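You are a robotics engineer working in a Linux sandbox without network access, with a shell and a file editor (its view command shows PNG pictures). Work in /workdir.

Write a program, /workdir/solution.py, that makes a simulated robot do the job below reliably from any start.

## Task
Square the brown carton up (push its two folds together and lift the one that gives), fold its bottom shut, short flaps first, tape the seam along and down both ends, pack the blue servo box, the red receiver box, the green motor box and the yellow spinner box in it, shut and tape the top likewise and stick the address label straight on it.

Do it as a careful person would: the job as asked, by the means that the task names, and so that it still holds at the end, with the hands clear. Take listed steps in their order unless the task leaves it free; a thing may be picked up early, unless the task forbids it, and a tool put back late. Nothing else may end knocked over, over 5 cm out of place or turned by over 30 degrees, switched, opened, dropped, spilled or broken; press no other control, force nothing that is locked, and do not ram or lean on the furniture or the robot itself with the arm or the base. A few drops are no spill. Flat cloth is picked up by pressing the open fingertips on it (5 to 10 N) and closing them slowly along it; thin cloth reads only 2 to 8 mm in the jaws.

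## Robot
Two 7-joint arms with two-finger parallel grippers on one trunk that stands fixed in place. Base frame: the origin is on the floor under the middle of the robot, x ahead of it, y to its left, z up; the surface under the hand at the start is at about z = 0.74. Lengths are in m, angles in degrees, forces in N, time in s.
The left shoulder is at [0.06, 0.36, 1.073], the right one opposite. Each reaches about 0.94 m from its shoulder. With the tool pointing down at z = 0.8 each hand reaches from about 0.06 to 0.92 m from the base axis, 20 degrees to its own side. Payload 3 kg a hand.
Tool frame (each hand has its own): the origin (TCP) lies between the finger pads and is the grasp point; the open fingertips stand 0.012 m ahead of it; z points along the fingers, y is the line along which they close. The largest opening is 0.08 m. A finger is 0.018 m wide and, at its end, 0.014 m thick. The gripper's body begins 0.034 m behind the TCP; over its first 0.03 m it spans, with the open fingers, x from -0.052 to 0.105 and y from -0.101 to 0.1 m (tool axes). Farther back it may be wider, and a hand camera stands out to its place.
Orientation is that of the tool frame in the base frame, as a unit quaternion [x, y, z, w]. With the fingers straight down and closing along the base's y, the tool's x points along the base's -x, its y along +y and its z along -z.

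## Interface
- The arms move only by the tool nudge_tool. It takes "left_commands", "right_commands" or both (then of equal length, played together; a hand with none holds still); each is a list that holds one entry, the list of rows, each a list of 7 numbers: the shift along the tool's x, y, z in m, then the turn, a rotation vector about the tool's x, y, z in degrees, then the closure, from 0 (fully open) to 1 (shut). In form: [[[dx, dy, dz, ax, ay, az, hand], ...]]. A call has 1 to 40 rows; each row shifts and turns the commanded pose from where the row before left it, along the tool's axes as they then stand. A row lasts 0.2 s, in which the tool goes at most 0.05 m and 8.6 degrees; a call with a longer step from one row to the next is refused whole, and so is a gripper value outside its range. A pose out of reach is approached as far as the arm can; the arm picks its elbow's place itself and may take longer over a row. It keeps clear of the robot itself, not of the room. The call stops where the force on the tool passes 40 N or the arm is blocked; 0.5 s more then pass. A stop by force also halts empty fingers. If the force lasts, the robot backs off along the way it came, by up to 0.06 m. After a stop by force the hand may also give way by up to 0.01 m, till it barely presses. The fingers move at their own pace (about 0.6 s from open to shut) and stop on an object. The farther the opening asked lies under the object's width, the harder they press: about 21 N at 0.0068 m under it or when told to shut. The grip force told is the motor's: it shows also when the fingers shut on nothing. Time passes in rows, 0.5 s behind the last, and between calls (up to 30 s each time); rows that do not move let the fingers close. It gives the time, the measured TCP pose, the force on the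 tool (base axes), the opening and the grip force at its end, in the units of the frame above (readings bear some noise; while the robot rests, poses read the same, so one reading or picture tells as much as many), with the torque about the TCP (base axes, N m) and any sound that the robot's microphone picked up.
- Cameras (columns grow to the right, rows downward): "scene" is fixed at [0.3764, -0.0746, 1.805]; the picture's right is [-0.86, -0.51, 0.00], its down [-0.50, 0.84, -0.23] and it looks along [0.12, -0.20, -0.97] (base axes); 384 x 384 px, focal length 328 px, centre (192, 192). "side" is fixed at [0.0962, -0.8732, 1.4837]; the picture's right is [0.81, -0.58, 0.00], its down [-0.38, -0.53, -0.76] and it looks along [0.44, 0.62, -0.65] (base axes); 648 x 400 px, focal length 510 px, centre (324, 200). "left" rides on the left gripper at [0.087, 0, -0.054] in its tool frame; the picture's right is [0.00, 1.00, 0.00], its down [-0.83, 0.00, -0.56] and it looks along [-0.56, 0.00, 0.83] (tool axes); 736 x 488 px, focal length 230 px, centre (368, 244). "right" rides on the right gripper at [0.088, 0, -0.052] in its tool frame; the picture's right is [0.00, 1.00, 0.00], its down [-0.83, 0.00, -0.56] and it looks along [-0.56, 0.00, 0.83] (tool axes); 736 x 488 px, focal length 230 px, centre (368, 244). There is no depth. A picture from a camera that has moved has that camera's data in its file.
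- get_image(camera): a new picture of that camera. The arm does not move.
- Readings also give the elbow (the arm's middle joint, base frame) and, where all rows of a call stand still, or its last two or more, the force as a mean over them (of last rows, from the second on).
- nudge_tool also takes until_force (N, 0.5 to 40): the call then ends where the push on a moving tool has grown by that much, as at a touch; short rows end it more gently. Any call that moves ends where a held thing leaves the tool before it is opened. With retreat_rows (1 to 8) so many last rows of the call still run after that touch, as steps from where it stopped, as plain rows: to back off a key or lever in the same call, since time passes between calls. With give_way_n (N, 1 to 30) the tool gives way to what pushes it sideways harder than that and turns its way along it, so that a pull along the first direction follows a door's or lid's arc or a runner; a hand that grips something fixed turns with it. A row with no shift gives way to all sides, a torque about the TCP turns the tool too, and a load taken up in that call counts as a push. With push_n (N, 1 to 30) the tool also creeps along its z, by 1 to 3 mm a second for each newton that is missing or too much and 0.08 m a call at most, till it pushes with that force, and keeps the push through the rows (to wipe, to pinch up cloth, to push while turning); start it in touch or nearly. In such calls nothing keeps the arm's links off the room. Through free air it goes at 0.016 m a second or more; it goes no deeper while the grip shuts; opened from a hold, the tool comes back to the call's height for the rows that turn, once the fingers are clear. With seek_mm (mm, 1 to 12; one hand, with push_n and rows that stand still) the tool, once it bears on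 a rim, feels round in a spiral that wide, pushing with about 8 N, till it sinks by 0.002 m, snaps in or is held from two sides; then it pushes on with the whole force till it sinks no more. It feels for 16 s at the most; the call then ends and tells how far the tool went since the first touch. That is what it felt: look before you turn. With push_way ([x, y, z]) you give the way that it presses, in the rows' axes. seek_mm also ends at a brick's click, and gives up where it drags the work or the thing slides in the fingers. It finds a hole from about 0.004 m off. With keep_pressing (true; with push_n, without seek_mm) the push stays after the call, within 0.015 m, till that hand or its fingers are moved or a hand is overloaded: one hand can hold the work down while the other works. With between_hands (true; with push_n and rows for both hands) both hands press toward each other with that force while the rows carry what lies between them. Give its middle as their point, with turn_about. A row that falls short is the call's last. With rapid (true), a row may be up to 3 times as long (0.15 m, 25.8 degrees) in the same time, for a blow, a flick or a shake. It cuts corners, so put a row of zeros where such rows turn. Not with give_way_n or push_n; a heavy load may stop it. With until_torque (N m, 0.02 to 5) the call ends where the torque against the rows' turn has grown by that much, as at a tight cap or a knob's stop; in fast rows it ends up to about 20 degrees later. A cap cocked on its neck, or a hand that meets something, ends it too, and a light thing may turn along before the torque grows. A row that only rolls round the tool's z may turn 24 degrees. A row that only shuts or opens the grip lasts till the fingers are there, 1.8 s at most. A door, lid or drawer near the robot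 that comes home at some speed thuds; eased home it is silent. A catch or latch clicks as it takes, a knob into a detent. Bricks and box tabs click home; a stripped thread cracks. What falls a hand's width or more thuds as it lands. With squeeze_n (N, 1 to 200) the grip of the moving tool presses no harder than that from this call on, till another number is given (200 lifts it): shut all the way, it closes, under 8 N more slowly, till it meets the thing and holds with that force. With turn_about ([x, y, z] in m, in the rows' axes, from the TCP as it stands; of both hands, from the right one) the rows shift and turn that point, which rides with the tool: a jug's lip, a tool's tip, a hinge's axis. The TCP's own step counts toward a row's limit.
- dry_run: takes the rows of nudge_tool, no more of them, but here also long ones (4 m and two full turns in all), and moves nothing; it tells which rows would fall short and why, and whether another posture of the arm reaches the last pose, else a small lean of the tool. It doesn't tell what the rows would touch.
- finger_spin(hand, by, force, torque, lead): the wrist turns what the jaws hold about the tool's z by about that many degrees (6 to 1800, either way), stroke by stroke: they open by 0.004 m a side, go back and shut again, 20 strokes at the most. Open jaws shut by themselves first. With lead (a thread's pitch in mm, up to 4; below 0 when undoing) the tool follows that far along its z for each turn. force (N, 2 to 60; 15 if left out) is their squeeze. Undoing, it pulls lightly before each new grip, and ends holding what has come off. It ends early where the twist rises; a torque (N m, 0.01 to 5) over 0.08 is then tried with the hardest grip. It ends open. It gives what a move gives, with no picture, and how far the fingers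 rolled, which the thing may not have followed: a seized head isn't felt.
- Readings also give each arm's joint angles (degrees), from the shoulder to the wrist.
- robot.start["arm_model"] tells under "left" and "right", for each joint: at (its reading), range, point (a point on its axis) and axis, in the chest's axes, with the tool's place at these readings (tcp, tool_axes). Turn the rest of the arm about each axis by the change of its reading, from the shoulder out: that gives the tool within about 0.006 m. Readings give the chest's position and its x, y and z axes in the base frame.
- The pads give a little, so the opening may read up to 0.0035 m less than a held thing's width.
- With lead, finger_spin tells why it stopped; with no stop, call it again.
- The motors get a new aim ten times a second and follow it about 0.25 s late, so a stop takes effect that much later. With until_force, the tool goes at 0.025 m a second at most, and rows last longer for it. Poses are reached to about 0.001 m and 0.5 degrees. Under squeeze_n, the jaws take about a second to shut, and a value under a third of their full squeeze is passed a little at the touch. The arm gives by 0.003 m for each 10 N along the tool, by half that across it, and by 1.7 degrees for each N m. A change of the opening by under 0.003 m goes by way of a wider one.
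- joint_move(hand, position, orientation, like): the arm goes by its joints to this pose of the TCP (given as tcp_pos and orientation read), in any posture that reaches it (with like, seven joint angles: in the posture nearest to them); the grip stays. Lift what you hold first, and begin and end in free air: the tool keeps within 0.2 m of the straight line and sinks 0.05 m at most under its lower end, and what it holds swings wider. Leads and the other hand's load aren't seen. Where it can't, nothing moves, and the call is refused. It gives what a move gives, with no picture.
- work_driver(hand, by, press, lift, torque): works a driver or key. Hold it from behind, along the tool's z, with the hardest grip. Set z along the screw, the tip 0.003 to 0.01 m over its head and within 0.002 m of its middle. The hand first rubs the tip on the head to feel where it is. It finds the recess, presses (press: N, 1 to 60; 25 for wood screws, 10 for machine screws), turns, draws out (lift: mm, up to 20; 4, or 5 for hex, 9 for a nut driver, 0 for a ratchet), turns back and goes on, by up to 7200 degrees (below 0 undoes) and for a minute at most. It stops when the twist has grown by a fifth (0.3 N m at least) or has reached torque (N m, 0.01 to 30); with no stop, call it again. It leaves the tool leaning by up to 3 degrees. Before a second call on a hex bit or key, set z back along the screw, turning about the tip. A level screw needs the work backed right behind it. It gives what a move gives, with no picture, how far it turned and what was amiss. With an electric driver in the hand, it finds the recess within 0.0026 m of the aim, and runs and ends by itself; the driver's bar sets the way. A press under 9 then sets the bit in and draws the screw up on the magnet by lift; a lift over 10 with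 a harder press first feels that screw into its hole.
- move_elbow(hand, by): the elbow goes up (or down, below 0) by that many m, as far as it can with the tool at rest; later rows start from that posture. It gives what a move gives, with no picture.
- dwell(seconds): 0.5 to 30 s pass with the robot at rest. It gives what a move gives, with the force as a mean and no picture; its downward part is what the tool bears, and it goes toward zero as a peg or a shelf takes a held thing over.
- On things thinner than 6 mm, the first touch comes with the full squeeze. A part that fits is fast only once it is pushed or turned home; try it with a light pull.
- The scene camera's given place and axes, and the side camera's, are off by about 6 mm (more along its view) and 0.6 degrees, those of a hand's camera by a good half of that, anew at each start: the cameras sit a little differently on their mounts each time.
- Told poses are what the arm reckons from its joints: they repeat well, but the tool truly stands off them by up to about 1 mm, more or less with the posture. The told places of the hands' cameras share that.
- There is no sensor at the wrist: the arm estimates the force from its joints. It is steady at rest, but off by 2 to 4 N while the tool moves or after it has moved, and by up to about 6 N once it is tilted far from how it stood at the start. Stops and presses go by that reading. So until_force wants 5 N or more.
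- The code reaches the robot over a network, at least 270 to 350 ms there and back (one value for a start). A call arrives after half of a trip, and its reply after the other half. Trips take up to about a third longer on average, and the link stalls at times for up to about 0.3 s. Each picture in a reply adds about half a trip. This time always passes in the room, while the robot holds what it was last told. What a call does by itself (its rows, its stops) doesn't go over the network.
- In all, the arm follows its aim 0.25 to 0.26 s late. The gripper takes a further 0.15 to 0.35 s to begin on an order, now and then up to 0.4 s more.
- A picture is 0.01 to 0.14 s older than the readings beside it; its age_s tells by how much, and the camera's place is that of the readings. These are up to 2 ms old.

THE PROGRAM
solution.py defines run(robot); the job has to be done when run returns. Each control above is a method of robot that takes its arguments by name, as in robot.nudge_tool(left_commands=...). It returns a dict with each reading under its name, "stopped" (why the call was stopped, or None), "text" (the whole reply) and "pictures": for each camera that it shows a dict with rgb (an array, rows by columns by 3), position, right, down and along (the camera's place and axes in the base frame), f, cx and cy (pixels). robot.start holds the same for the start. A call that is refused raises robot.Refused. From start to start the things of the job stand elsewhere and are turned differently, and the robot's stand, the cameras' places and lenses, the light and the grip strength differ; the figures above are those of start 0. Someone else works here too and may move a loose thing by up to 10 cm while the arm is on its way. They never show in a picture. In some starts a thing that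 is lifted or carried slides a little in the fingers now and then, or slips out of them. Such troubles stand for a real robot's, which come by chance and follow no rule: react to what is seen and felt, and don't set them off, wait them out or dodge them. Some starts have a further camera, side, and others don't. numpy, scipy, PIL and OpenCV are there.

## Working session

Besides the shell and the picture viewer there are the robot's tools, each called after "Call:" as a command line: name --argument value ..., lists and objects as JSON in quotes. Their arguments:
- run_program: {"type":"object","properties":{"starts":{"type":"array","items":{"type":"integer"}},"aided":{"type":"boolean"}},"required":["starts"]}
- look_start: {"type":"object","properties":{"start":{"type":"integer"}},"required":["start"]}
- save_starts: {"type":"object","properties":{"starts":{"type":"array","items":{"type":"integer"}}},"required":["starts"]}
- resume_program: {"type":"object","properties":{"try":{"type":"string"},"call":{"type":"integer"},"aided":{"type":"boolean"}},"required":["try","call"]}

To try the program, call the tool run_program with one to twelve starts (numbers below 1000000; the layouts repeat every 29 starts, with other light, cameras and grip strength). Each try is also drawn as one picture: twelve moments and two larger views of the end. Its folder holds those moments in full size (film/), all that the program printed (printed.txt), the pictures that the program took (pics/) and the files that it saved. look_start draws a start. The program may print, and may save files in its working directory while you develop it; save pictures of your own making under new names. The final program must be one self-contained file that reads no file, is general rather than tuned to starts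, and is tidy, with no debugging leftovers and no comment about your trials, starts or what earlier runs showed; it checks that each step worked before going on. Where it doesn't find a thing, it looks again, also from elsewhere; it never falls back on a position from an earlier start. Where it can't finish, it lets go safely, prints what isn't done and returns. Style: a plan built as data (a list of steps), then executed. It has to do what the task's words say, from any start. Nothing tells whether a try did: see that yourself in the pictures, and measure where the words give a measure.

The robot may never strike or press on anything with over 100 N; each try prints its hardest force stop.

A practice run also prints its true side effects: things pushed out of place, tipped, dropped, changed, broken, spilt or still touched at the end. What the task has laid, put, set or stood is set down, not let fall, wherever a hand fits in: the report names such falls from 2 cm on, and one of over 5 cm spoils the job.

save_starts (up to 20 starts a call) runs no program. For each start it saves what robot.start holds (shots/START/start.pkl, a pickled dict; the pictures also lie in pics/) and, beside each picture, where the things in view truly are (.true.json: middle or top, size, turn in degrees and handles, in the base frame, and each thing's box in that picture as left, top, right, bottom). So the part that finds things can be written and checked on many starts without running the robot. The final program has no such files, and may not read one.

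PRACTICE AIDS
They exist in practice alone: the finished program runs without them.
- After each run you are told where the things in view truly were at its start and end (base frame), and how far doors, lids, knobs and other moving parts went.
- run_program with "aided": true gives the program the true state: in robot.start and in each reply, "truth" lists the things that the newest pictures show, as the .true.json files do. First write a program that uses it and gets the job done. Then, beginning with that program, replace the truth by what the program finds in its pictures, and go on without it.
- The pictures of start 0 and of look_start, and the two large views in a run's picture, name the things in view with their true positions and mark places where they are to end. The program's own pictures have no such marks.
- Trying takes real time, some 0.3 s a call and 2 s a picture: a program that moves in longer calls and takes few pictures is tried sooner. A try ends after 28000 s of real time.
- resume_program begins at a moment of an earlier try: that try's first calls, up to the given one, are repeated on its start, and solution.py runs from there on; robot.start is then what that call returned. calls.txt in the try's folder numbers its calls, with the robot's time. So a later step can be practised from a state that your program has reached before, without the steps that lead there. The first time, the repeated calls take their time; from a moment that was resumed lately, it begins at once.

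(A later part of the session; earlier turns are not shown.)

```bash
cd /workdir; cat src/p6*.py
```

```text
# ---------------------------------------------------------------- the job

PARK = {"left": (vec(0.35, 0.35, 1.1), DOWN), "right": (vec(0.45, -0.62, 1.1), DOWN)}

# Opening the flat carton: the raised wall's angle and how far each hand pushes its fold in.
POP = [(0, 0.002), (6, 0.002), (6, 0.008), (12, 0.006), (18, 0.005), (24, 0.004), (30, 0.003)] + [(a, 0.002) for a in range(36, 73, 4)]

# The tape gun's roller, as (x beyond the carton's end, z over its top, pitch), and the pace of each stretch.
UP_FAR_END = [([(0.03, 0.06, 100), (0.021, 0, 108), (0.019, -0.055, 110)], 0.015), ([(0.005, -0.055, 112)], 0.003),
              ([(0.005, -0.003, 112)], 0.006), ([(0.005, 0.004, 112), (0.005, 0.008, 110), (0, 0.009, 100)], 0.003),
              ([(-0.068, 0.009, 85)], 0.006)]
DOWN_NEAR_END = [([(-0.067, 0.009, 80), (-0.028, 0.008, 70), (0.002, 0.008, 60)], 0.008),
                 ([(0.017, 0.008, 55), (0.017, -0.004, 20), (0.009, -0.006, 20)], 0.004), ([(0.009, -0.055, 20)], 0.006),
                 ([(0.018, -0.057, 25), (0.02, -0.057, 55)], 0.004), ([(0.064, -0.057, 55)], 0.006), ([(0.074, 0.05, 62)], 0.02)]


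class Job:
    def __init__(self, robot):
        self.arms = Arms(robot)
        self.eyes = Eyes(robot, self.arms)
        self.stages, self.sites = stages(), {}
        self.bench = self.carton = None
        self.stacks, self.packed = {1: FLOOR, -1: FLOOR}, []

    # ---- getting about, and looking

    def ceiling(self):
        """The height at which a hand passes over everything."""
        return max(TABLE + 0.115, self.carton.corners()[:, 2].max() + 0.03) if self.carton else TABLE + 0.16

    def reach(self, site, left=None, right=None, opening=0.0):
        """Take the hands over everything to poses of a site's frame. A hand without a pose gets out of the way."""
        goals = {hand: placed(site, [pose])[0] if pose else PARK[hand] for hand, pose in zip(HANDS, (left, right))}
        self.arms.opening.update({hand: opening for hand, pose in zip(HANDS, (left, right)) if pose})
        self.arms.travel(self.ceiling(), **goals)

    def closer_look(self, site):
        hand, pictures = "left" if site[1] > -0.25 else "right", []
        for y in (-0.09, 0.09):
            self.reach((*site[:2], 0), **{hand: facing(-0.13, y, max(self.ceiling() + 0.1, 1.0), TABLE)}, opening=0.08)
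            pictures += self.eyes.look(hand)
        return pictures

    def locate(self, name, pictures, finder, *details):
        site, support = finder(pictures, self.bench, *details)
        if support < 0.5:
            site, support = finder(pictures + self.closer_look(site), self.bench, *details)
        require(support > 0.4, f"the {name} isn't found")
        return site

    def take_stock(self):
        """Find everything that is still on the table."""
        pictures = self.eyes.survey(self.ceiling())
        bench = self.bench = self.bench or Bench(*table_edges(pictures), leaflet_foot(pictures))
        if self.carton is None:
            self.carton = Carton(self.locate("carton", pictures, find_flat), None, [2])
        bench.gun = self.locate("tape gun", pictures, find_gun)
        if bench.feeder is None:
            bench.feeder = self.locate("label", pictures, find_feeder)
        for name, size in BOXES.items():
            if name not in self.packed:
                bench.boxes[name] = Box(self.locate(f"{name} box", pictures, find_box, name, size), size)

    def see_carton(self):
        """Look at the carton from two sides and take its site and angles from the pictures."""
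        corners, pictures = self.carton.corners(), []
        middle, top = (corners.min(axis=0) + corners.max(axis=0)) / 2, corners[:, 2].max()
        for x, y, above in ((-0.08, 0.2, 0.17), (0.05, 0.22, 0.26)):
            height, target = max(top, TABLE + 0.1) + above, max(top - 0.04, TABLE)
            self.reach((*middle[:2], 0), facing(x, y, height, target), facing(-x, -y, height, target), opening=0.08)
            pictures += self.eyes.look(*HANDS)
            carton, support = self.carton.seek(pictures)
            if support > 0.5:
                break
        require(support > 0.35, "the carton isn't found")
        self.carton = carton
        return carton

    def confirm_carton(self, *hands):
        """A last look from close by."""
        self.eyes.look(*hands)

    # ---- the boxes

    def pick(self, name, tilts):
        """Take a box up. Tells how it is held: (quarter turns, tilt)."""
        arms, box = self.arms, self.bench.boxes[name]
        solids = self.bench.fixtures() + self.bench.others(name) + [self.carton.solid()]
        _, quarter, tilt, askew = self.bench.best_grasp(box, solids, tilts)
        pose, width, _ = box.grasp(quarter, tilt, askew)
        self.reach((0, 0, 0), right=moved(pose, Z * 0.075), opening=min(width + 0.022, 0.08))
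        site, support = fit(self.eyes.look("right"), name, standing(lambda: box_shape(box.size)), box.site, (0.006, 0.006, 6))
        require(support > 0.35, f"the {name} box isn't where it was")
        box.site = site
        pose = box.grasp(quarter, tilt, askew)[0]
        arms.move(right=[moved(pose, Z * 0.03)])
        arms.move(right=[pose], until_force=12)
        require(arms.pose("right")[0][2] < pose[0][2] + 0.006, f"the hand met something at the {name} box")
        require(abs(arms.grip("right", 0) - width + 0.0015) < 0.005, f"the {name} box isn't gripped")
        arms.shift("right", Z * 0.04, pace=0.02)
        return quarter, tilt

    def set_down(self, pose, width):
        """Lower the box in the right hand from over the pose till it stands, and let it go."""
        self.arms.move(right=[moved(pose, Z * 0.025)], pace=0.025)
        self.arms.move(right=[pose], until_force=10, pace=0.005)
        self.arms.grip("right", min(width + 0.01, 0.08))
        self.arms.shift("right", Z * 0.06, pace=0.015)

    def choose_sites(self):
        """Where to work. Gives the points that the work takes up."""
        self.sites = {name: stage.best_site(self.bench) for name, stage in self.stages.items() if name != "label"}
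        lying, site = self.stages["lying"], self.carton.site
        if lying.cost(self.bench, site) < lying.cost(self.bench, self.sites["lying"]) + 0.03:
            self.sites["lying"] = site
        swept = [at(between_site, filled(tube_shape(2))) for between_site in self.bench.slide(site, self.sites["lying"])]
        return thinned(np.vstack([at(site, self.stages[name].points) for name, site in self.sites.items()] + swept))

    def make_room(self):
        """Put aside the boxes that are in the way of the work, or couldn't be got at beside the open carton."""
        bench, busy = self.bench, self.choose_sites()
        carton = [Carton(self.sites["top up"], ON_BOTTOM, (-45, -20, -75, -75)).solid()]
        waiting = [name for name, box in bench.boxes.items() if clearance(busy, [box.solid()]) < ELBOW_ROOM
                   or bench.best_grasp(box, bench.fixtures() + bench.others(name) + carton, PACKING_TILTS)[0] > 0.004]
        while waiting:
            name = min(waiting, key=lambda n: bench.best_grasp(bench.boxes[n], bench.fixtures() + bench.others(n), ANY_TILTS)[0])
            waiting.remove(name)
            quarter, tilt = self.pick(name, ANY_TILTS)
            box = bench.spot_for(name, (quarter, tilt, 0), busy, carton)
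            pose, width, _ = box.grasp(quarter, tilt)
            self.arms.travel(self.ceiling() + 0.02, right=moved(pose, Z * 0.04))
            self.set_down(pose, width)
            bench.boxes[name] = box

    def pack(self, name, side):
        arms, box = self.arms, self.bench.boxes[name]
        quarter, _ = self.pick(name, PACKING_TILTS)
        _, width, extent = box.grasp(quarter, 0)
        offset, level = max(0.032, extent / 2 + 0.004), self.stacks[side] + box.size[2]
        arms.travel(self.ceiling() + 0.02, right=placed(self.carton.site, [in_carton(side, offset, 1.0)])[0])
        self.confirm_carton("right")
        arms.move(right=placed(self.carton.site, [in_carton(side, offset, 0.92)]))
        self.set_down(placed(self.carton.site, [in_carton(side, offset, level)])[0], width)
        self.stacks[side] = level
        self.packed.append(name)
        del self.bench.boxes[name]
        arms.move(right=placed(self.carton.site, [in_carton(side, offset, 1.0)]))
        self.confirm_carton("right")

    # ---- the carton

    def slide_carton(self):
        """Draw the flat carton under two fingertips to the place where it is opened."""
        arms, goal = self.arms, self.sites["lying"]
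        start = self.see_carton().site
        if np.linalg.norm((goal - start) * (1, 1, 0.002)) < 0.012:
            return
        self.reach(start, right=on_flat(0.07), opening=0.08)
        self.confirm_carton("right")
        arms.move(right=placed(start, [on_flat(0.015)]))
        arms.move(right=placed(start, [on_flat(-0.004)]), pace=0.004)
        arms.move(right=[placed(site, [on_flat(-0.004)])[0] for site in self.bench.slide(start, goal)], pace=0.012, degrees=3)
        arms.shift("right", Z * 0.03, pace=0.01)
        self.carton.site = goal
        require(np.linalg.norm((goal - self.see_carton().site) * (1, 1, 0.002)) < 0.02, "the flat carton didn't follow the fingers")

    def square_up(self):
        """Push the folds together, lift the right one, and bend the carton on so that it springs back square."""
        arms, site, angle = self.arms, self.carton.site, self.carton.angles[0]
        stations = [(backstop(inward, np.interp(a, (30, 60), (8, 28))), lifter(a, inward)) for a, inward in POP if a >= min(angle - 6, 72)]
        outside = [moved(pose, Y * 0.014 * side) for pose, side in zip(stations[0], (1, -1))]
        self.reach(site, *(moved(pose, Z * 0.1) for pose in outside))
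        self.confirm_carton(*HANDS)
        arms.pair(site, [[moved(pose, Z * up) for pose in outside] for up in (0.01, 0)], pace=0.02)
        arms.pair(site, stations[:3], pace=0.003)
        if stations[3:]:
            arms.pair(site, stations[3:], pace=0.006, degrees=3)
        hinged = beside(site, 0, -0.004)
        arms.move(right=placed(hinged, [bender(78, 0, 12, 0.003), bender(78, -0.002)]), pace=0.003, degrees=3)
        arms.move(right=placed(hinged, [bender(80, -0.02)]), pace=0.002, until_force=10)
        out = arms.pose("right")[0][2] - bender(80, 0)[0][2] - 0.004
        arms.move(right=placed(hinged, [bender(82, out)]), pace=0.002)
        arms.move(left=placed(site, [moved(stations[-1][0], shift) for shift in (vec(0, 0.03, 0.04), vec(0, 0.1, 0.2))]), pace=0.02)
        site = hinged
        for a0, a1 in ((85, 100), (103, 118), (121, 135)):
            arms.move(right=placed(site, [bender(a, out + np.interp(a, (85, 110), (0, 0.002))) for a in ramp(a0, a1, 3)]))
        arms.wait(2)
        back = [bender(a, out + np.interp(a, (70, 100, 120), (0.011, 0.008, 0.004))) for a in ramp(132, 70, 3)]
        arms.move(right=placed(site, back + [moved(back[-1], vec(0, -0.05, 0.05))]))
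        self.carton.angles[0] = 88
        require(abs(self.see_carton().angles[0] - 90) < 8, "the carton isn't square")

    def stand_up(self):
        """Take the carton between both hands and tip it onto its top flaps."""
        arms, (x, y, _) = self.arms, self.sites["bottom up"]
        site, goal = beside(self.carton.site, 0, -0.108 * cos(self.carton.angles[0])), vec(x, y, 0)
        z, half = TABLE + 0.108, LENGTH - 0.0017
        self.reach(site, *clamp(z + 0.12, LENGTH + 0.03, 35, 0))
        self.confirm_carton(*HANDS)
        arms.pair(site, [clamp(z, LENGTH + 0.03, 35, 0), clamp(z, LENGTH + 0.007, 35, 0)], pace=0.025)
        arms.pair(site, [clamp(z, half, 35, 0)], pace=0.004)
        arms.pair(site, [clamp(z + 0.03, half, 35, 0), clamp(z + 0.1, half, 10, 0)], pace=0.01, degrees=3)
        self.carry([(between_site, clamp(z + 0.1, half, 10, roll, roll / 6000))
                    for between_site, roll in zip(np.linspace(site, goal, 19), np.linspace(0, 90, 19))])
        arms.pair(goal, [clamp(ON_FLAPS + 0.02, half, 15, 90, 0.015)], pace=0.012)
        arms.pair(goal, [clamp(ON_FLAPS, out, 15, 90, 0.015) for out in (half, LENGTH + 0.007, LENGTH + 0.04)], pace=0.004)
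        self.carton = Carton((x, y, 90), ON_FLAPS, (0, 0, 0, 0))
        self.see_carton()

    def carry(self, stations, **options):
        """Move both hands through (site, pair of poses in its frame)."""
        self.arms.move(*zip(*(placed(site, pair) for site, pair in stations)), **options)

    def fold_bottom_short_flaps(self):
        arms, site = self.arms, self.carton.site
        self.reach(site, *on_short_flaps(-25, 0.08), opening=0.08)
        self.confirm_carton(*HANDS)
        arms.pair(site, [on_short_flaps(a) for a in [*ramp(-25, 90, 10), *ramp(95, 155, 5)]])
        arms.wait(4)
        arms.pair(site, [on_short_flaps(a) for a in ramp(150, 60, 5)] + [on_short_flaps(60, 0.1)])
        self.carton.angles[:2] = 85
        require(min(self.see_carton().angles[:2]) > 60, "the short flaps didn't stay down")

    def turn_lengthwise(self):
        """Pinch a long flap and turn the carton, so that its seam will point away from the robot."""
        arms, site, goal = self.arms, self.carton.site, self.sites["bottom up"]
        self.reach(site, right=pinching(0.07), opening=0.04)
        self.confirm_carton("right")
        arms.move(right=placed(site, [pinching(0)]), pace=0.02)
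        require(arms.grip("right", 0) > 0.0008, "the long flap isn't gripped")
        way = [placed(between_site, [pinching(0.004)])[0] for between_site in np.linspace(site, goal, 19)]
        arms.move(right=way + placed(goal, [pinching(0)]), pace=0.015)
        arms.grip("right", 0.032)
        arms.shift("right", Z * 0.06)
        self.carton.site = goal
        require(abs(self.see_carton().site[2] - goal[2]) < 12, "the carton didn't turn")

    def fold_long_flaps(self):
        arms, site, middle = self.arms, self.carton.site, self.carton.middle
        first = min(*self.carton.angles[2:], 0) - 18
        outside = [moved(pose, Y * 0.012 * side) for pose, side in zip(on_long_flaps(middle, first), (1, -1))]
        self.reach(site, *(moved(pose, Z * 0.08) for pose in outside))
        self.confirm_carton(*HANDS)
        arms.pair(site, [outside] + [on_long_flaps(middle, a) for a in ramp(first, 95, 5)], pace=0.03)
        arms.wait(6)
        arms.pair(site, [on_long_flaps(middle, a) for a in ramp(90, 40, 5)] + [[moved(pose, Z * 0.06) for pose in on_long_flaps(middle, 30)]])
        self.carton.angles[2:] = 60
        require(min(self.see_carton().angles[2:]) > 30, "the long flaps didn't stay down")

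    def shift_carton(self, stage, extra=lambda sites: 0):
        """If the carton stands badly for the next work, take it between both hands to a better site."""
        arms, stage, site = self.arms, self.stages[stage], self.carton.site
        goal = stage.best_site(self.bench, extra)
        if stage.cost(self.bench, site) + extra(site[None]) < stage.cost(self.bench, goal) + extra(goal[None]) + 0.035:
            return
        z, half = self.carton.middle + 0.015, WIDTH - 0.0012
        self.reach(site, *clamp(z + 0.15, WIDTH + 0.05, 40, 90))
        self.confirm_carton(*HANDS)
        arms.pair(site, [clamp(z + 0.02, WIDTH + 0.03, 28, 90), clamp(z, WIDTH + 0.008, 28, 90)], pace=0.025)
        arms.pair(site, [clamp(z, half, 28, 90), clamp(z + 0.004, half, 28, 90)], pace=0.003)
        self.carry([(between_site, clamp(z + 0.004, half, 28, 90)) for between_site in np.linspace(site, goal, 6)], pace=0.008, degrees=2)
        arms.pair(goal, [clamp(z, half, 28, 90), clamp(z, WIDTH + 0.008, 28, 90)], pace=0.003)
        arms.pair(goal, [clamp(z + 0.02, WIDTH + 0.04, 28, 90), clamp(z + 0.15, WIDTH + 0.05, 45, 90)], pace=0.025)
        self.carton.site = goal
        self.see_carton()

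    def turn_over(self):
        arms, site, goal = self.arms, self.carton.site, self.sites["top up"]
        z, end, half = ON_FLAPS - 0.015, ON_BOTTOM + 0.0155, WIDTH - 0.0012
        self.reach(site, *clamp(z + 0.2, WIDTH + 0.08, 70, 0))
        arms.pair(site, [clamp(z + 0.2, WIDTH + 0.08, 40, -45), clamp(z + 0.15, WIDTH + 0.04, 35, -90)])
        self.confirm_carton(*HANDS)
        arms.pair(site, [clamp(z, WIDTH + 0.022, 35, -90), clamp(z, WIDTH + 0.007, 35, -90)], pace=0.025)
        arms.pair(site, [clamp(z, half, 35, -90)], pace=0.004)
        arms.pair(site, [clamp(z + 0.03, half, 35, -90), clamp(z + 0.11, half, 10, -90)], pace=0.01, degrees=3)
        self.carry([(between_site, clamp(z + 0.11, half, 10, roll))
                    for between_site, roll in zip(np.linspace(site, goal, 29), np.linspace(-90, 90, 29))])
        arms.pair(goal, [clamp(end + 0.08, half, 28, 90), clamp(end + 0.01, half, 28, 90)], pace=0.01, degrees=3)
        arms.pair(goal, [clamp(end, half, 28, 90), clamp(end, WIDTH + 0.007, 28, 90)], pace=0.004)
        arms.pair(goal, [clamp(end + 0.02, WIDTH + 0.04, 28, 90), clamp(end + 0.2, WIDTH + 0.06, 50, 90)], pace=0.02)
        self.carton = Carton(goal, ON_BOTTOM, (0, 0, 0, 0))
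        self.see_carton()

    def spread_long_flaps(self):
        """Bend the long flaps outward, to make way for the hand."""
        arms, site = self.arms, self.carton.site
        first = max(self.carton.angles[2:]) + 8
        self.reach(site, *(moved(pose, Z * 0.06) for pose in in_long_flaps(first, 0.004)))
        self.confirm_carton(*HANDS)
        arms.pair(site, [in_long_flaps(first, 0.004)] + [in_long_flaps(a) for a in ramp(first, -125, 5)], pace=0.02)
        arms.wait(2)
        arms.pair(site, [in_long_flaps(a) for a in ramp(-115, -55, 10)] + [[moved(pose, Z * 0.08) for pose in in_long_flaps(-55)]])
        self.carton.angles[2:] = -60
        require(max(self.see_carton().angles[2:]) < -40, "the long flaps didn't stay spread")

    def bend_short_flaps(self, folding, ends, hold):
        """Top up: the left hand holds the carton down while the right one bends each short flap to its angle."""
        arms, site = self.arms, self.carton.site
        self.reach(site, left=on_rim(0.09), opening=0 if folding else 0.08)
        self.confirm_carton("left")
        arms.move(left=placed(site, [on_rim(0.008)]), pace=0.02)
        arms.move(left=placed(site, [on_rim(-0.007)]), pace=0.004)
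        arms.opening["right"] = 0
        for inward, angle, end in zip((X, -X), self.carton.angles, ends):
            first = angle - 10 if folding else angle + 6
            start = on_short_flap(inward, first, folding, 0.005)
            arms.travel(self.ceiling(), right=placed(site, [moved(start, Z * 0.04)])[0])
            arms.move(right=placed(site, [start] + [on_short_flap(inward, a, folding) for a in ramp(first, end, 5)]), pace=0.02)
            arms.wait(hold)
            back = [on_short_flap(inward, a, folding) for a in ramp(end, 85 if folding else -15, 7)]
            arms.move(right=placed(site, back + [moved(back[-1], Z * 0.06)]))
        arms.move(left=placed(site, [on_rim(0.04)]), pace=0.02)

    def spread_short_flaps(self):
        self.bend_short_flaps(False, (-75, -25), 0.5)
        self.carton.angles[:2] = -35, -10
        require(max(self.see_carton().angles[:2]) < 3, "the short flaps didn't stay spread")

    def fold_top_short_flaps(self):
        self.see_carton()
        self.bend_short_flaps(True, (155, 155), 4)
        self.carton.angles[:2] = 88
        require(min(self.see_carton().angles[:2]) > 60, "the short flaps didn't stay down")

    # ---- tape and label

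    def take_gun(self):
        """Tells the hand's pose at which the gun was taken."""
        arms, bench = self.arms, self.bench
        self.reach(bench.gun, right=with_gun(Z * (GUN_Z + 0.16), np.eye(3)), opening=0.056)
        site, support = fit(self.eyes.look("right"), "gun", standing(gun_shape), bench.gun, (0.006, 0.006, 3))
        require(support > 0.4, "the tape gun isn't where it was")
        bench.gun = site
        rest = placed(site, [with_gun(Z * GUN_Z, np.eye(3))])[0]
        arms.move(right=[moved(rest, Z * 0.03)])
        arms.move(right=[rest], until_force=12)
        require(arms.pose("right")[0][2] < rest[0][2] + 0.004, "the hand met something at the tape gun")
        require(abs(arms.grip("right", 0) - 0.021) < 0.006, "the tape gun isn't gripped")
        arms.shift("right", Z * 0.03, pace=0.006)
        arms.shift("right", Z * 0.22, pace=0.03)
        return rest

    def return_gun(self, rest):
        arms = self.arms
        arms.sweep("right", (vec(0.42, -0.55, 1.15), arms.aim["right"][1]), pace=0.03)
        arms.sweep("right", moved(rest, Z * 0.25), pace=0.03, degrees=6)
        arms.move(right=[moved(rest, Z * 0.02)], pace=0.03)
        arms.move(right=[rest], pace=0.005, until_force=10)
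        arms.grip("right", 0.056)
        arms.shift("right", Z * 0.15, pace=0.015)

    def roll_tape(self, stretches, end):
        site, top = self.carton.site, self.carton.middle + HEIGHT + CARD
        for stations, pace in stretches:
            way = [taping(end * (LENGTH + x), top + z, pitch) for x, z, pitch in stations]
            self.arms.move(right=placed(site, way), pace=pace, degrees=3.5)

    def tape(self, stage, opening):
        """The left hand holds the flaps shut; the gun runs up the far end, along the seam and down the near end."""
        self.shift_carton(stage)
        arms, site, top = self.arms, self.carton.site, self.carton.middle + HEIGHT + CARD
        rest = self.take_gun()
        arms.opening["left"] = opening
        arms.travel(self.ceiling(), left=placed(site, [over_seam(top, 0.09)])[0])
        self.confirm_carton(*HANDS)
        arms.move(left=placed(site, [over_seam(top, 0.01), over_seam(top, -0.005)]), pace=0.008)
        arms.sweep("right", placed(site, [taping(LENGTH + 0.035, top + 0.11, 100)])[0], pace=0.03, degrees=5)
        self.roll_tape(UP_FAR_END, 1)
        arms.move(left=placed(site, [over_seam(top, 0.045), moved(over_seam(top, 0.065), Y * 0.08)]), pace=0.02)
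        arms.opening["left"] = 0
        arms.move(left=placed(site, [beside_seam(top, 0.05, 0.03)] + [beside_seam(top, up) for up in (0.01, 0.003, -0.004)]), pace=0.02)
        self.roll_tape(DOWN_NEAR_END, -1)
        arms.move(left=placed(site, [beside_seam(top, 0.03, 0.02), beside_seam(top, 0.15, 0.15)]), pace=0.02)
        self.return_gun(rest)
        self.carton.angles[:] = 90
        self.see_carton()

    def stick_label(self):
        arms, bench = self.arms, self.bench
        hand = np.vstack([hand_points(pose, 0.03) for pose in placed(bench.feeder, [at_label(ahead, 0.008) for ahead in (0, -0.025)])])
        self.shift_carton("label", lambda sites: np.array([
            12 * max(0.008 - clearance(hand, [Carton(site, ON_BOTTOM, (90,) * 4).solid()]), 0) for site in sites]))
        self.reach(bench.feeder, right=at_label(-0.03, 0.09), opening=0.032)
        site, support = fit(self.eyes.look("right"), "paper", standing(label_shape), bench.feeder, (0.004, 0.004, 2), (6, 4, 3, 3))
        require(support > 0.4, "the label isn't where it was")
        arms.move(right=placed(site, [at_label(-0.025, 0.006)]), pace=0.02)
        arms.move(right=placed(site, [at_label(0, 0.006), at_label(0, 0.002)]), pace=0.005)
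        arms.grip("right", 0)
        arms.move(right=placed(site, [at_label(-0.003, 0.02)]), pace=0.004)
        arms.move(right=placed(site, [at_label(-0.01, 0.1)]), pace=0.008)
        site = self.carton.site
        arms.travel(TABLE + 0.28, right=placed(site, [moved(laying(47), Z * 0.1)])[0], pace=0.025, degrees=6)
        self.confirm_carton("right")
        arms.move(right=placed(site, [moved(laying(47), Z * 0.04)]), pace=0.015)
        arms.move(right=placed(site, [laying(a) for a in ramp(47, 12, 6)]), pace=0.005)
        arms.opening["left"] = 0
        arms.travel(self.ceiling(), left=placed(site, [moved(on_label(0.015, 0.05), Y * 0.1)])[0])
        arms.move(left=placed(site, [on_label(0.015, 0.03)]), pace=0.02)
        arms.move(left=placed(site, [on_label(0.015, -0.003)]), pace=0.005)
        arms.grip("right", 0.012)
        p, R = laying(12)
        arms.move(right=placed(site, [(p + vec(0.028, 0, 0.008), turn(Y, -10) @ R)]), pace=0.002, degrees=3)
        arms.move(right=placed(site, [(p + vec(0.035, 0, 0.06), turn(Y, -10) @ R)]), pace=0.008)
        arms.travel(TABLE + 0.25, right=PARK["right"])
        presses = [on_label(along, up) for along in (0.05, 0.08, 0.1) for up in (0.025, -0.003, 0.025)]
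        arms.move(left=placed(site, [on_label(0.015, 0.025)] + presses), pace=0.006)
        self.see_carton()

    def clear_hands(self):
        self.reach((0, 0, 0))

    def recover(self):
        """Let go, and look at everything anew."""
        for hand in HANDS:
            self.arms.grip(hand, min(self.arms.width(hand) + 0.02, 0.08))
        self.arms.move(*([moved(self.arms.aim[hand], -0.04 * self.arms.aim[hand][1][:, 2])] for hand in HANDS), pace=0.01)
        self.take_stock()
        self.see_carton()


PLAN = [
    ("find the things", Job.take_stock),
    ("make room", Job.make_room),
    ("bring the flat carton into reach", Job.slide_carton),
    ("square the carton up", Job.square_up),
    ("stand it bottom up", Job.stand_up),
    ("fold the bottom's short flaps", Job.fold_bottom_short_flaps),
    ("turn it lengthwise", Job.turn_lengthwise),
    ("fold the bottom's long flaps", Job.fold_long_flaps),
    ("tape the bottom", Job.tape, "bottom up", 0.044),
    ("turn the carton over", Job.turn_over),
    ("spread the top's long flaps", Job.spread_long_flaps),
    ("spread the top's short flaps", Job.spread_short_flaps),
    ("pack the blue servo box", Job.pack, "blue", 1),
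    ("pack the red receiver box", Job.pack, "red", -1),
    ("pack the green motor box", Job.pack, "green", 1),
    ("pack the yellow spinner box", Job.pack, "yellow", -1),
    ("fold the top's short flaps", Job.fold_top_short_flaps),
    ("fold the top's long flaps", Job.fold_long_flaps),
    ("tape the top", Job.tape, "top up", 0.08),
    ("stick the label on", Job.stick_label),
    ("clear the hands", Job.clear_hands),
]
```

```bash
cd /workdir; cat src/p2*.py
```

```text
# ---------------------------------------------------------------- seeing

CAMERA_AT, CAMERA_AXES = vec(0.087, 0, -0.053), frame(vec(-0.561, 0, 0.828), Y)


def view(eye, target, azimuth):
    """The hand's pose that aims its camera at the target, the picture's right along the azimuth."""
    R = frame(vec(*target) - eye, vec(cos(azimuth), sin(azimuth), 0)) @ CAMERA_AXES.T
    return vec(*eye) - R @ CAMERA_AT, R


def facing(x, y, z, target_z):
    """The view from (x, y, z) onto the vertical through the origin, the camera on the hand's far side from it."""
    return view((x, y, z), (0, 0, target_z), math.degrees(math.atan2(-y, -x)) + 90)


def rise(values, low, high):
    return np.clip((values - low) / (high - low), 0, 1)


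def log_colours(rgb):
    red, green, blue = np.moveaxis(np.log(rgb + 4), -1, 0)
    return np.stack([red - green, green - blue, (red + green + blue) / 3], -1)


def brown(a, b):
    return (0.53 * a + 0.85 * b) * rise(np.abs(0.85 * a - 0.53 * b), 0.3, 0.15)


def unprinted(image):
    return cv2.morphologyEx(np.ascontiguousarray(image), cv2.MORPH_CLOSE, np.ones((7, 7)))


# How much a colour (red-green, green-blue, light; relative to the table) looks like each thing.
TONES = {
    "card": lambda a, b, light: rise(brown(a, b), 0.07, 0.35) * rise(brown(a, b), 0.8, 0.6),
    "tape": lambda a, b, light: rise(brown(a, b), 0.42, 0.62),
    "table": lambda a, b, light: rise(np.abs(brown(a, b) - 0.15), 0.07, 0.13) * rise(light, -0.8, -0.45),
    "blue": lambda a, b, light: rise(np.minimum(-b, 0.1 - a), 0.05, 0.35),
    "red": lambda a, b, light: rise(a - np.abs(b - 0.12), 0.1, 0.6),
    "green": lambda a, b, light: rise(np.minimum(-a, b + 0.1), 0.05, 0.32),
    "yellow": lambda a, b, light: rise(np.minimum(b - 1.4 * a, b + 2 * a - 0.3), 0.08, 0.4),
    "gun": lambda a, b, light: rise(a + 0.2 * b, 0.27, 0.5),
    "dark": lambda a, b, light: rise(light, -0.25, -0.8) * rise(np.hypot(a, b), 0.3, 0.18),
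    "paper": lambda a, b, light: unprinted(rise(light, -0.6, 0.3) * rise(np.hypot(a, b), 0.32, 0.1)),
    "light": lambda a, b, light: light,
    "mat": lambda a, b, light: -a,
}


class Picture:
    """What a hand's camera saw, and from where."""

    def __init__(self, hand, shot, opening, mount):
        self.hand, self.rgb = hand, np.asarray(shot["rgb"], np.float32)
        self.told = vec(*shot["position"]), np.column_stack([shot["right"], shot["down"], shot["along"]])
        self.focal, self.centre = shot["f"], vec(shot["cx"], shot["cy"]) - 0.5
        self.colour, self.tones = None, {}
        self.correct(mount)
        self.free = np.ones(self.rgb.shape[:2], np.uint8)
        fingers = [[(x, side * (opening / 2 + out), z) for x, outs, z in ((0.011, (-0.003, 0.02), 0.015), (0.015, (0, 0.032), -0.034))
                    for out in outs] + [(-0.011, side * (opening / 2 - 0.003), 0.015)] for side in (-1, 1)]
        for part in fingers + [block((-0.05, -0.12, -0.06), (0.034, 0.12, -0.034))]:
            corners = self.told[0] + (np.array(part) - CAMERA_AT) @ CAMERA_AXES @ self.told[1].T
            cv2.fillConvexPoly(self.free, cv2.convexHull(self.project(corners).astype(np.int32)), 0)

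    def correct(self, mount):
        """Apply the camera's offset and turn on its mount, both in its own axes."""
        self.eye, self.axes = self.told[0] + self.told[1] @ mount[:3], self.told[1] @ spin(mount[3:])

    def hide(self, pieces):
        """Leave out what these pieces cover."""
        self.free &= 1 - cv2.dilate(silhouette(self, pieces), np.ones((7, 7)))

    def project(self, points):
        local = (points - self.eye) @ self.axes
        return np.clip(self.centre + self.focal * local[..., :2] / np.maximum(local[..., 2:], 0.005), -5000, 5000)

    def rays(self, pixels):
        rays = np.concatenate([(pixels - self.centre) / self.focal, np.ones(pixels.shape[:-1] + (1,))], -1) @ self.axes.T
        return rays / np.linalg.norm(rays, axis=-1, keepdims=True)

    def table_colours(self):
        """Log colours of the pixels that look at the middle of the table, as (red-green, green-blue, light)."""
        pixels = self.project(plane(np.arange(0.45, 0.8, 0.006), np.arange(-0.8, 0.0, 0.006), TABLE))
        return log_colours(self.read(self.rgb, pixels)[self.read(self.free, pixels) > 0])

    def balance(self, cast):
        """Take all colours relative to the table's."""
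        seen = self.table_colours()
        grey = seen[np.abs(seen[:, :2] - cast).max(axis=1) < 0.05, 2]
        light = np.percentile(grey, 65) if len(grey) > 30 else math.log(180)
        self.colour = log_colours(cv2.GaussianBlur(self.rgb, (0, 0), 0.6)) - np.float32([*cast, light])

    def tone(self, kind):
        if kind not in self.tones:
            self.tones[kind] = np.ascontiguousarray(TONES[kind](*np.moveaxis(self.colour, -1, 0)), np.float32)
        return self.tones[kind]

    @staticmethod
    def read(image, pixels):
        flat = pixels.reshape(-1, 2).astype(np.float32)
        padded = np.pad(flat, ((0, -len(flat) % 1024), (0, 0))).reshape(-1, 1024, 2)
        values = cv2.remap(image, padded, None, cv2.INTER_LINEAR, borderValue=0).reshape(-1, *image.shape[2:])
        return values[:len(flat)].reshape(pixels.shape[:-1] + image.shape[2:])


def plane(xs, ys, z):
    return np.stack(np.broadcast_arrays(xs[:, None], ys[None, :], z), -1)


def match_features(pictures):
    """Pixels that show the same spot in two pictures: (first, second, its pixels, the other's)."""
    pitch, low, sift = 0.001, vec(0.25, -1.0), cv2.SIFT_create(2500, contrastThreshold=0.02)
    grid, features = plane(np.arange(low[0], 1.1, pitch), np.arange(low[1], 0.45, pitch), TABLE + 0.03), []
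    for picture in pictures:
        pixels = picture.project(grid)
        grey = picture.read(picture.rgb.mean(axis=2), pixels).astype(np.uint8)
        usable = (picture.read(picture.free, pixels) > 0) & (np.linalg.norm(grid - picture.eye, axis=-1) < 0.6)
        keys, codes = sift.detectAndCompute(grey, cv2.erode(usable.astype(np.uint8), np.ones((13, 13))))
        spots = np.array([(low[0] + key.pt[1] * pitch, low[1] + key.pt[0] * pitch, TABLE + 0.03) for key in keys])
        features.append((picture.project(spots), codes) if len(keys) > 1 else None)
    matches = []
    for i, j in itertools.combinations(range(len(pictures)), 2):
        if features[i] and features[j]:
            good = [(a.queryIdx, a.trainIdx) for a, b in cv2.BFMatcher().knnMatch(features[i][1], features[j][1], k=2)
                    if a.distance < 0.75 * b.distance]
            if good:
                first, second = np.array(good).T
                matches.append((pictures[i], pictures[j], features[i][0][first], features[j][0][second]))
    return matches


def calibrate(pictures):
    """How each camera sits on its mount: so that the rays to the same spots meet."""
    matches = match_features(pictures)
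    spread = np.tile(vec(0.003, 0.003, 0.003, 0.006, 0.006, 0.006), 2)

    def misses(mounts):
        for picture in pictures:
            picture.correct(mounts.reshape(2, 6)[HANDS.index(picture.hand)])
        gaps = [np.zeros(0)]
        for first, second, here, there in matches:
            across = np.cross(first.rays(here), second.rays(there))
            gaps.append(across @ (second.eye - first.eye) / np.linalg.norm(across, axis=1))
        return np.concatenate(gaps)

    mounts = np.zeros(12)
    for tolerance in (0.005, 0.002, 0.001, 0.0006):
        near = np.abs(misses(mounts)) < 3 * tolerance
        mounts = least_squares(lambda m: np.concatenate([misses(m)[near] / tolerance, m / spread]),
                               mounts, x_scale=spread, loss="soft_l1").x
    return dict(zip(HANDS, mounts.reshape(2, 6)))


def table_cast(pictures):
    """The grey table's colour in these pictures of one camera."""
    seen = np.vstack([picture.table_colours() for picture in pictures])
    seen = seen[(np.abs(seen[:, :2]).max(axis=1) < 0.25) & (seen[:, 2] > np.percentile(seen[:, 2], 40)), :2]
    cast = np.median(seen, axis=0)
    return np.median(seen[np.abs(seen - cast).max(axis=1) < 0.06], axis=0)


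def sample(pictures, kind, points, doubt=0.0):
    """The mean tone that the pictures show at the points."""
    total, count = 0.25 * doubt, doubt + 1e-6
    for picture in pictures:
        pixels = picture.project(points)
        seen = picture.read(picture.free, pixels)
        total, count = total + seen * picture.read(picture.tone(kind), pixels), count + seen
    return total / count


def table_edges(pictures):
    """The x of the table's front edge and the y where the green mat with the cloths begins."""
    xs, ys = np.arange(0.2, 0.6, 0.002), np.arange(-0.2, 0.3, 0.002)
    table = sample(pictures, "table", plane(xs, np.arange(-0.7, -0.1, 0.01), TABLE))
    front = xs[4 + np.argmax(np.median(table[8:] - table[:-8], axis=1))]
    green = sample(pictures, "mat", plane(np.arange(front + 0.03, front + 0.4, 0.01), ys, TABLE))
    return front, ys[4 + np.argmax(np.median(green[:, 8:] - green[:, :-8], axis=0))]


def leaflet_foot(pictures):
    """The x at which the leaning leaflet stands: there the pictures agree on its drawings."""
    sheet = plane(np.arange(0.01, 0.13, 0.003), np.arange(-0.7, -0.25, 0.003), 0.0) @ turn(Y, -60).T + Z * TABLE

    def agreement(x):
        total, own = 0, 0
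        for picture in pictures:
            pixels = picture.project(sheet + X * x)
            light = picture.read(picture.tone("light"), pixels)
            detail = np.clip(light - cv2.blur(light, (7, 7)), -0.2, 0.2)
            detail *= cv2.erode(picture.read(picture.free, pixels), np.ones((7, 7)))
            total, own = total + detail, own + detail ** 2
        return np.mean(total ** 2 - own)

    return max(np.arange(0.7, 1.05, 0.004), key=agreement)


# Shapes: each is a list of convex pieces, given by their corners in the frame of the thing's site.

def block(low, high):
    return np.array(list(itertools.product(*zip(low, high))), float)


def box_shape(size, base=TABLE):
    return [block((-size[0] / 2, -size[1] / 2, base), (size[0] / 2, size[1] / 2, base + size[2]))]


def tube_shape(angle):
    """The carton lying on a long wall, about that wall's middle, its short walls raised to the angle."""
    top = (0.15 * sin(angle) + 0.005) * Z - 0.15 * cos(angle) * Y
    bases = [block((-x, -y, TABLE), (x, y, TABLE))[::2]
             for x, y in ((HEIGHT, 0.105 + 0.0035 * sin(angle)), (TUBE, 0.102 + 0.0055 * sin(angle)))]
    return [np.vstack([base, base + top]) for base in bases]


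def upright_shape(middle, near, far, right, left):
    """The standing carton with its four upper flaps at these angles."""
    pieces = [block((-LENGTH - CARD, -WIDTH - CARD, TABLE), (LENGTH + CARD, WIDTH + CARD, middle + HEIGHT))]
    for inward, angle in ((X, near), (-X, far), (Y, right), (-Y, left)):
        half, rise_by, span = (LENGTH, SHORT_HINGE, WIDTH) if inward[0] else (WIDTH, HEIGHT, LENGTH)
        axes = np.array([Z * cos(angle) + inward * sin(angle), np.cross(Z, inward), Z * sin(angle) - inward * cos(angle)])
        flap = block((0, 0.003 - span, -0.0015), (FLAP, span - 0.003, 0.0015))
        pieces.append(flap @ axes + Z * (middle + rise_by) - inward * half)
    return pieces


def gun_shape():
    return [np.vstack([ring(ROLL, GUN_Z + z, 20) for z in (-0.023, 0.023)]) + vec(*GUN_ROLL, 0), block(*GUN_HANDLE)]


def feeder_shape():
    return [block(*FEEDER)]


def label_shape(z=LABEL_Z - 0.001):
    x, y = LABEL[0] / 2 + 0.0007, LABEL[1] / 2 + 0.0007
    return [block((-x, -y, z), (x, y, z))[::2]]


def standing(shape):
    """A model that takes a site, followed by the shape's own parameters."""
    return lambda values: [at(values[:3], piece) for piece in shape(*values[3:])]


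def silhouette(picture, pieces):
    mask = np.zeros(picture.free.shape, np.uint8)
    for piece in pieces:
        cv2.fillConvexPoly(mask, cv2.convexHull(np.round(picture.project(piece) * 16).astype(np.int32)), 1, shift=4)
    return mask


def overlap(pictures, kind, pieces):
    """Grows with each pixel of the right tone that the pieces cover, and falls with each other one."""
    masks = [silhouette(picture, pieces) & picture.free for picture in pictures]
    return sum((cv2.mean(picture.tone(kind), mask)[0] - 0.5) * cv2.countNonZero(mask) for picture, mask in zip(pictures, masks))


def outline(picture, pieces, reach):
    """Points of the pieces' outline: their weights over the corners, their normals, and how far out the tone ends."""
    corners, spots, first = picture.project(np.vstack(pieces)), [], 0
    for piece in pieces:
        hull = first + cv2.convexHull(corners[first:first + len(piece)].astype(np.float32), returnPoints=False)[:, 0]
        for a, b in zip(hull, np.roll(hull, -1)):
            count = min(int(np.linalg.norm(corners[b] - corners[a]) / 4 + 0.3), 60)
            spots += [(a, b, (k + 0.5) / count) for k in range(count)]
        first += len(piece)
    a, b, share = np.array(spots or [(0, 1, 0.5)]).T
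    weights = np.eye(len(corners))[a.astype(int)] * (1 - share[:, None]) + np.eye(len(corners))[b.astype(int)] * share[:, None]
    points, along = weights @ corners, corners[b.astype(int)] - corners[a.astype(int)]
    normals = along[:, ::-1] * (1, -1) / (np.linalg.norm(along, axis=1, keepdims=True) + 1e-9)
    keep = picture.read(silhouette(picture, pieces), points + 3 * normals) == 0
    for offset in (-reach - 2, reach + 2):
        keep &= picture.read(picture.free, points + offset * normals) > 0
    return weights[keep], normals[keep], points[keep]


def tone_edges(picture, kind, points, normals, reach):
    """How far along each normal the tone falls off, and whether it does so clearly."""
    offsets = np.arange(-reach - 1.5, reach + 1.6, 0.5)
    tone = picture.read(picture.tone(kind), points[:, None] + offsets[:, None] * normals[:, None])
    fall, offsets = tone[:, :-6] - tone[:, 6:], offsets[3:-3]
    peak = np.argmax(fall * (1 - 0.4 * np.abs(offsets) / reach), axis=1)
    near = np.maximum(fall, 0) ** 2 * (np.abs(offsets - offsets[peak, None]) <= 2)
    return near @ offsets / (near.sum(axis=1) + 1e-9), fall[np.arange(len(fall)), peak] > 0.22


def fit(pictures, kind, model, guess, spread, reaches=(12, 8, 5, 4, 3, 3)):
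    """Move a model till its outline lies on the tone's edges. Gives its parameters and the share that agrees."""
    values, spread, support = vec(*guess), vec(*spread), 0.0
    for reach in reaches:
        pieces = model(values)
        shapes = np.array([np.vstack(pieces)] + [np.vstack(model(values + 0.01 * step)) for step in np.diag(spread)])
        slopes, gaps, clear = [np.zeros((0, len(values)))], [np.zeros(0)], [np.zeros(0, bool)]
        for picture in pictures:
            weights, normals, points = outline(picture, pieces, reach)
            if len(points):
                outward = np.sum(weights @ picture.project(shapes) * normals, axis=-1)
                slopes.append((outward[1:] - outward[0]).T / 0.01)
                for found, more in zip((gaps, clear), tone_edges(picture, kind, points, normals, reach)):
                    found.append(more)
        slopes, gaps, clear = np.vstack(slopes), np.concatenate(gaps), np.concatenate(clear)
        step = np.zeros(len(values))
        for _ in range(6):
            trust = slopes.T * clear / (1 + ((gaps - slopes @ step) / (0.3 * reach)) ** 2) ** 2
            step = np.linalg.solve(trust @ slopes + 9 * np.eye(len(values)), trust @ gaps - 9 * (values - guess) / spread)
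        values = values + step * spread
        support = np.sum(clear & (np.abs(gaps - slopes @ step) < 1.6)) / max(len(gaps), 20)
    return values, support


def search(pictures, kind, pieces, yaws, region, count=1):
    """The likeliest sites of a shape within a region (x from, x to, y from, y to)."""
    pitch, border = 0.005, 66
    xs, ys = (np.arange(low - border * pitch, high + border * pitch, pitch) for low, high in (region[:2], region[2:]))
    points = np.vstack([piece.mean(axis=0) + k * (piece - piece.mean(axis=0)) for piece in pieces for k in (0.92, 0.6)]
                       + [piece.mean(axis=0) + 0.92 * ((a + b) / 2 - piece.mean(axis=0))
                          for piece in pieces if len(piece) <= 8 for a, b in itertools.combinations(piece, 2)])
    levels = np.round(points[:, 2], 2)
    maps = {z: sample(pictures, kind, plane(xs, ys, z), doubt=0.5) for z in set(levels)}
    scores = np.zeros((len(yaws), len(xs) - 2 * border, len(ys) - 2 * border))
    for score, yaw in zip(scores, yaws):
        for (i, j), z in zip(np.round((points @ turn(Z, yaw).T)[:, :2] / pitch).astype(int) + border, levels):
            score += maps[z][i:i + score.shape[0], j:j + score.shape[1]]
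    sites = []
    for _ in range(count):
        k, i, j = np.unravel_index(np.argmax(scores), scores.shape)
        sites.append(vec(xs[i + border], ys[j + border], yaws[k]))
        scores[:, max(i - 8, 0):i + 9, max(j - 8, 0):j + 9] = 0
    return sites
```

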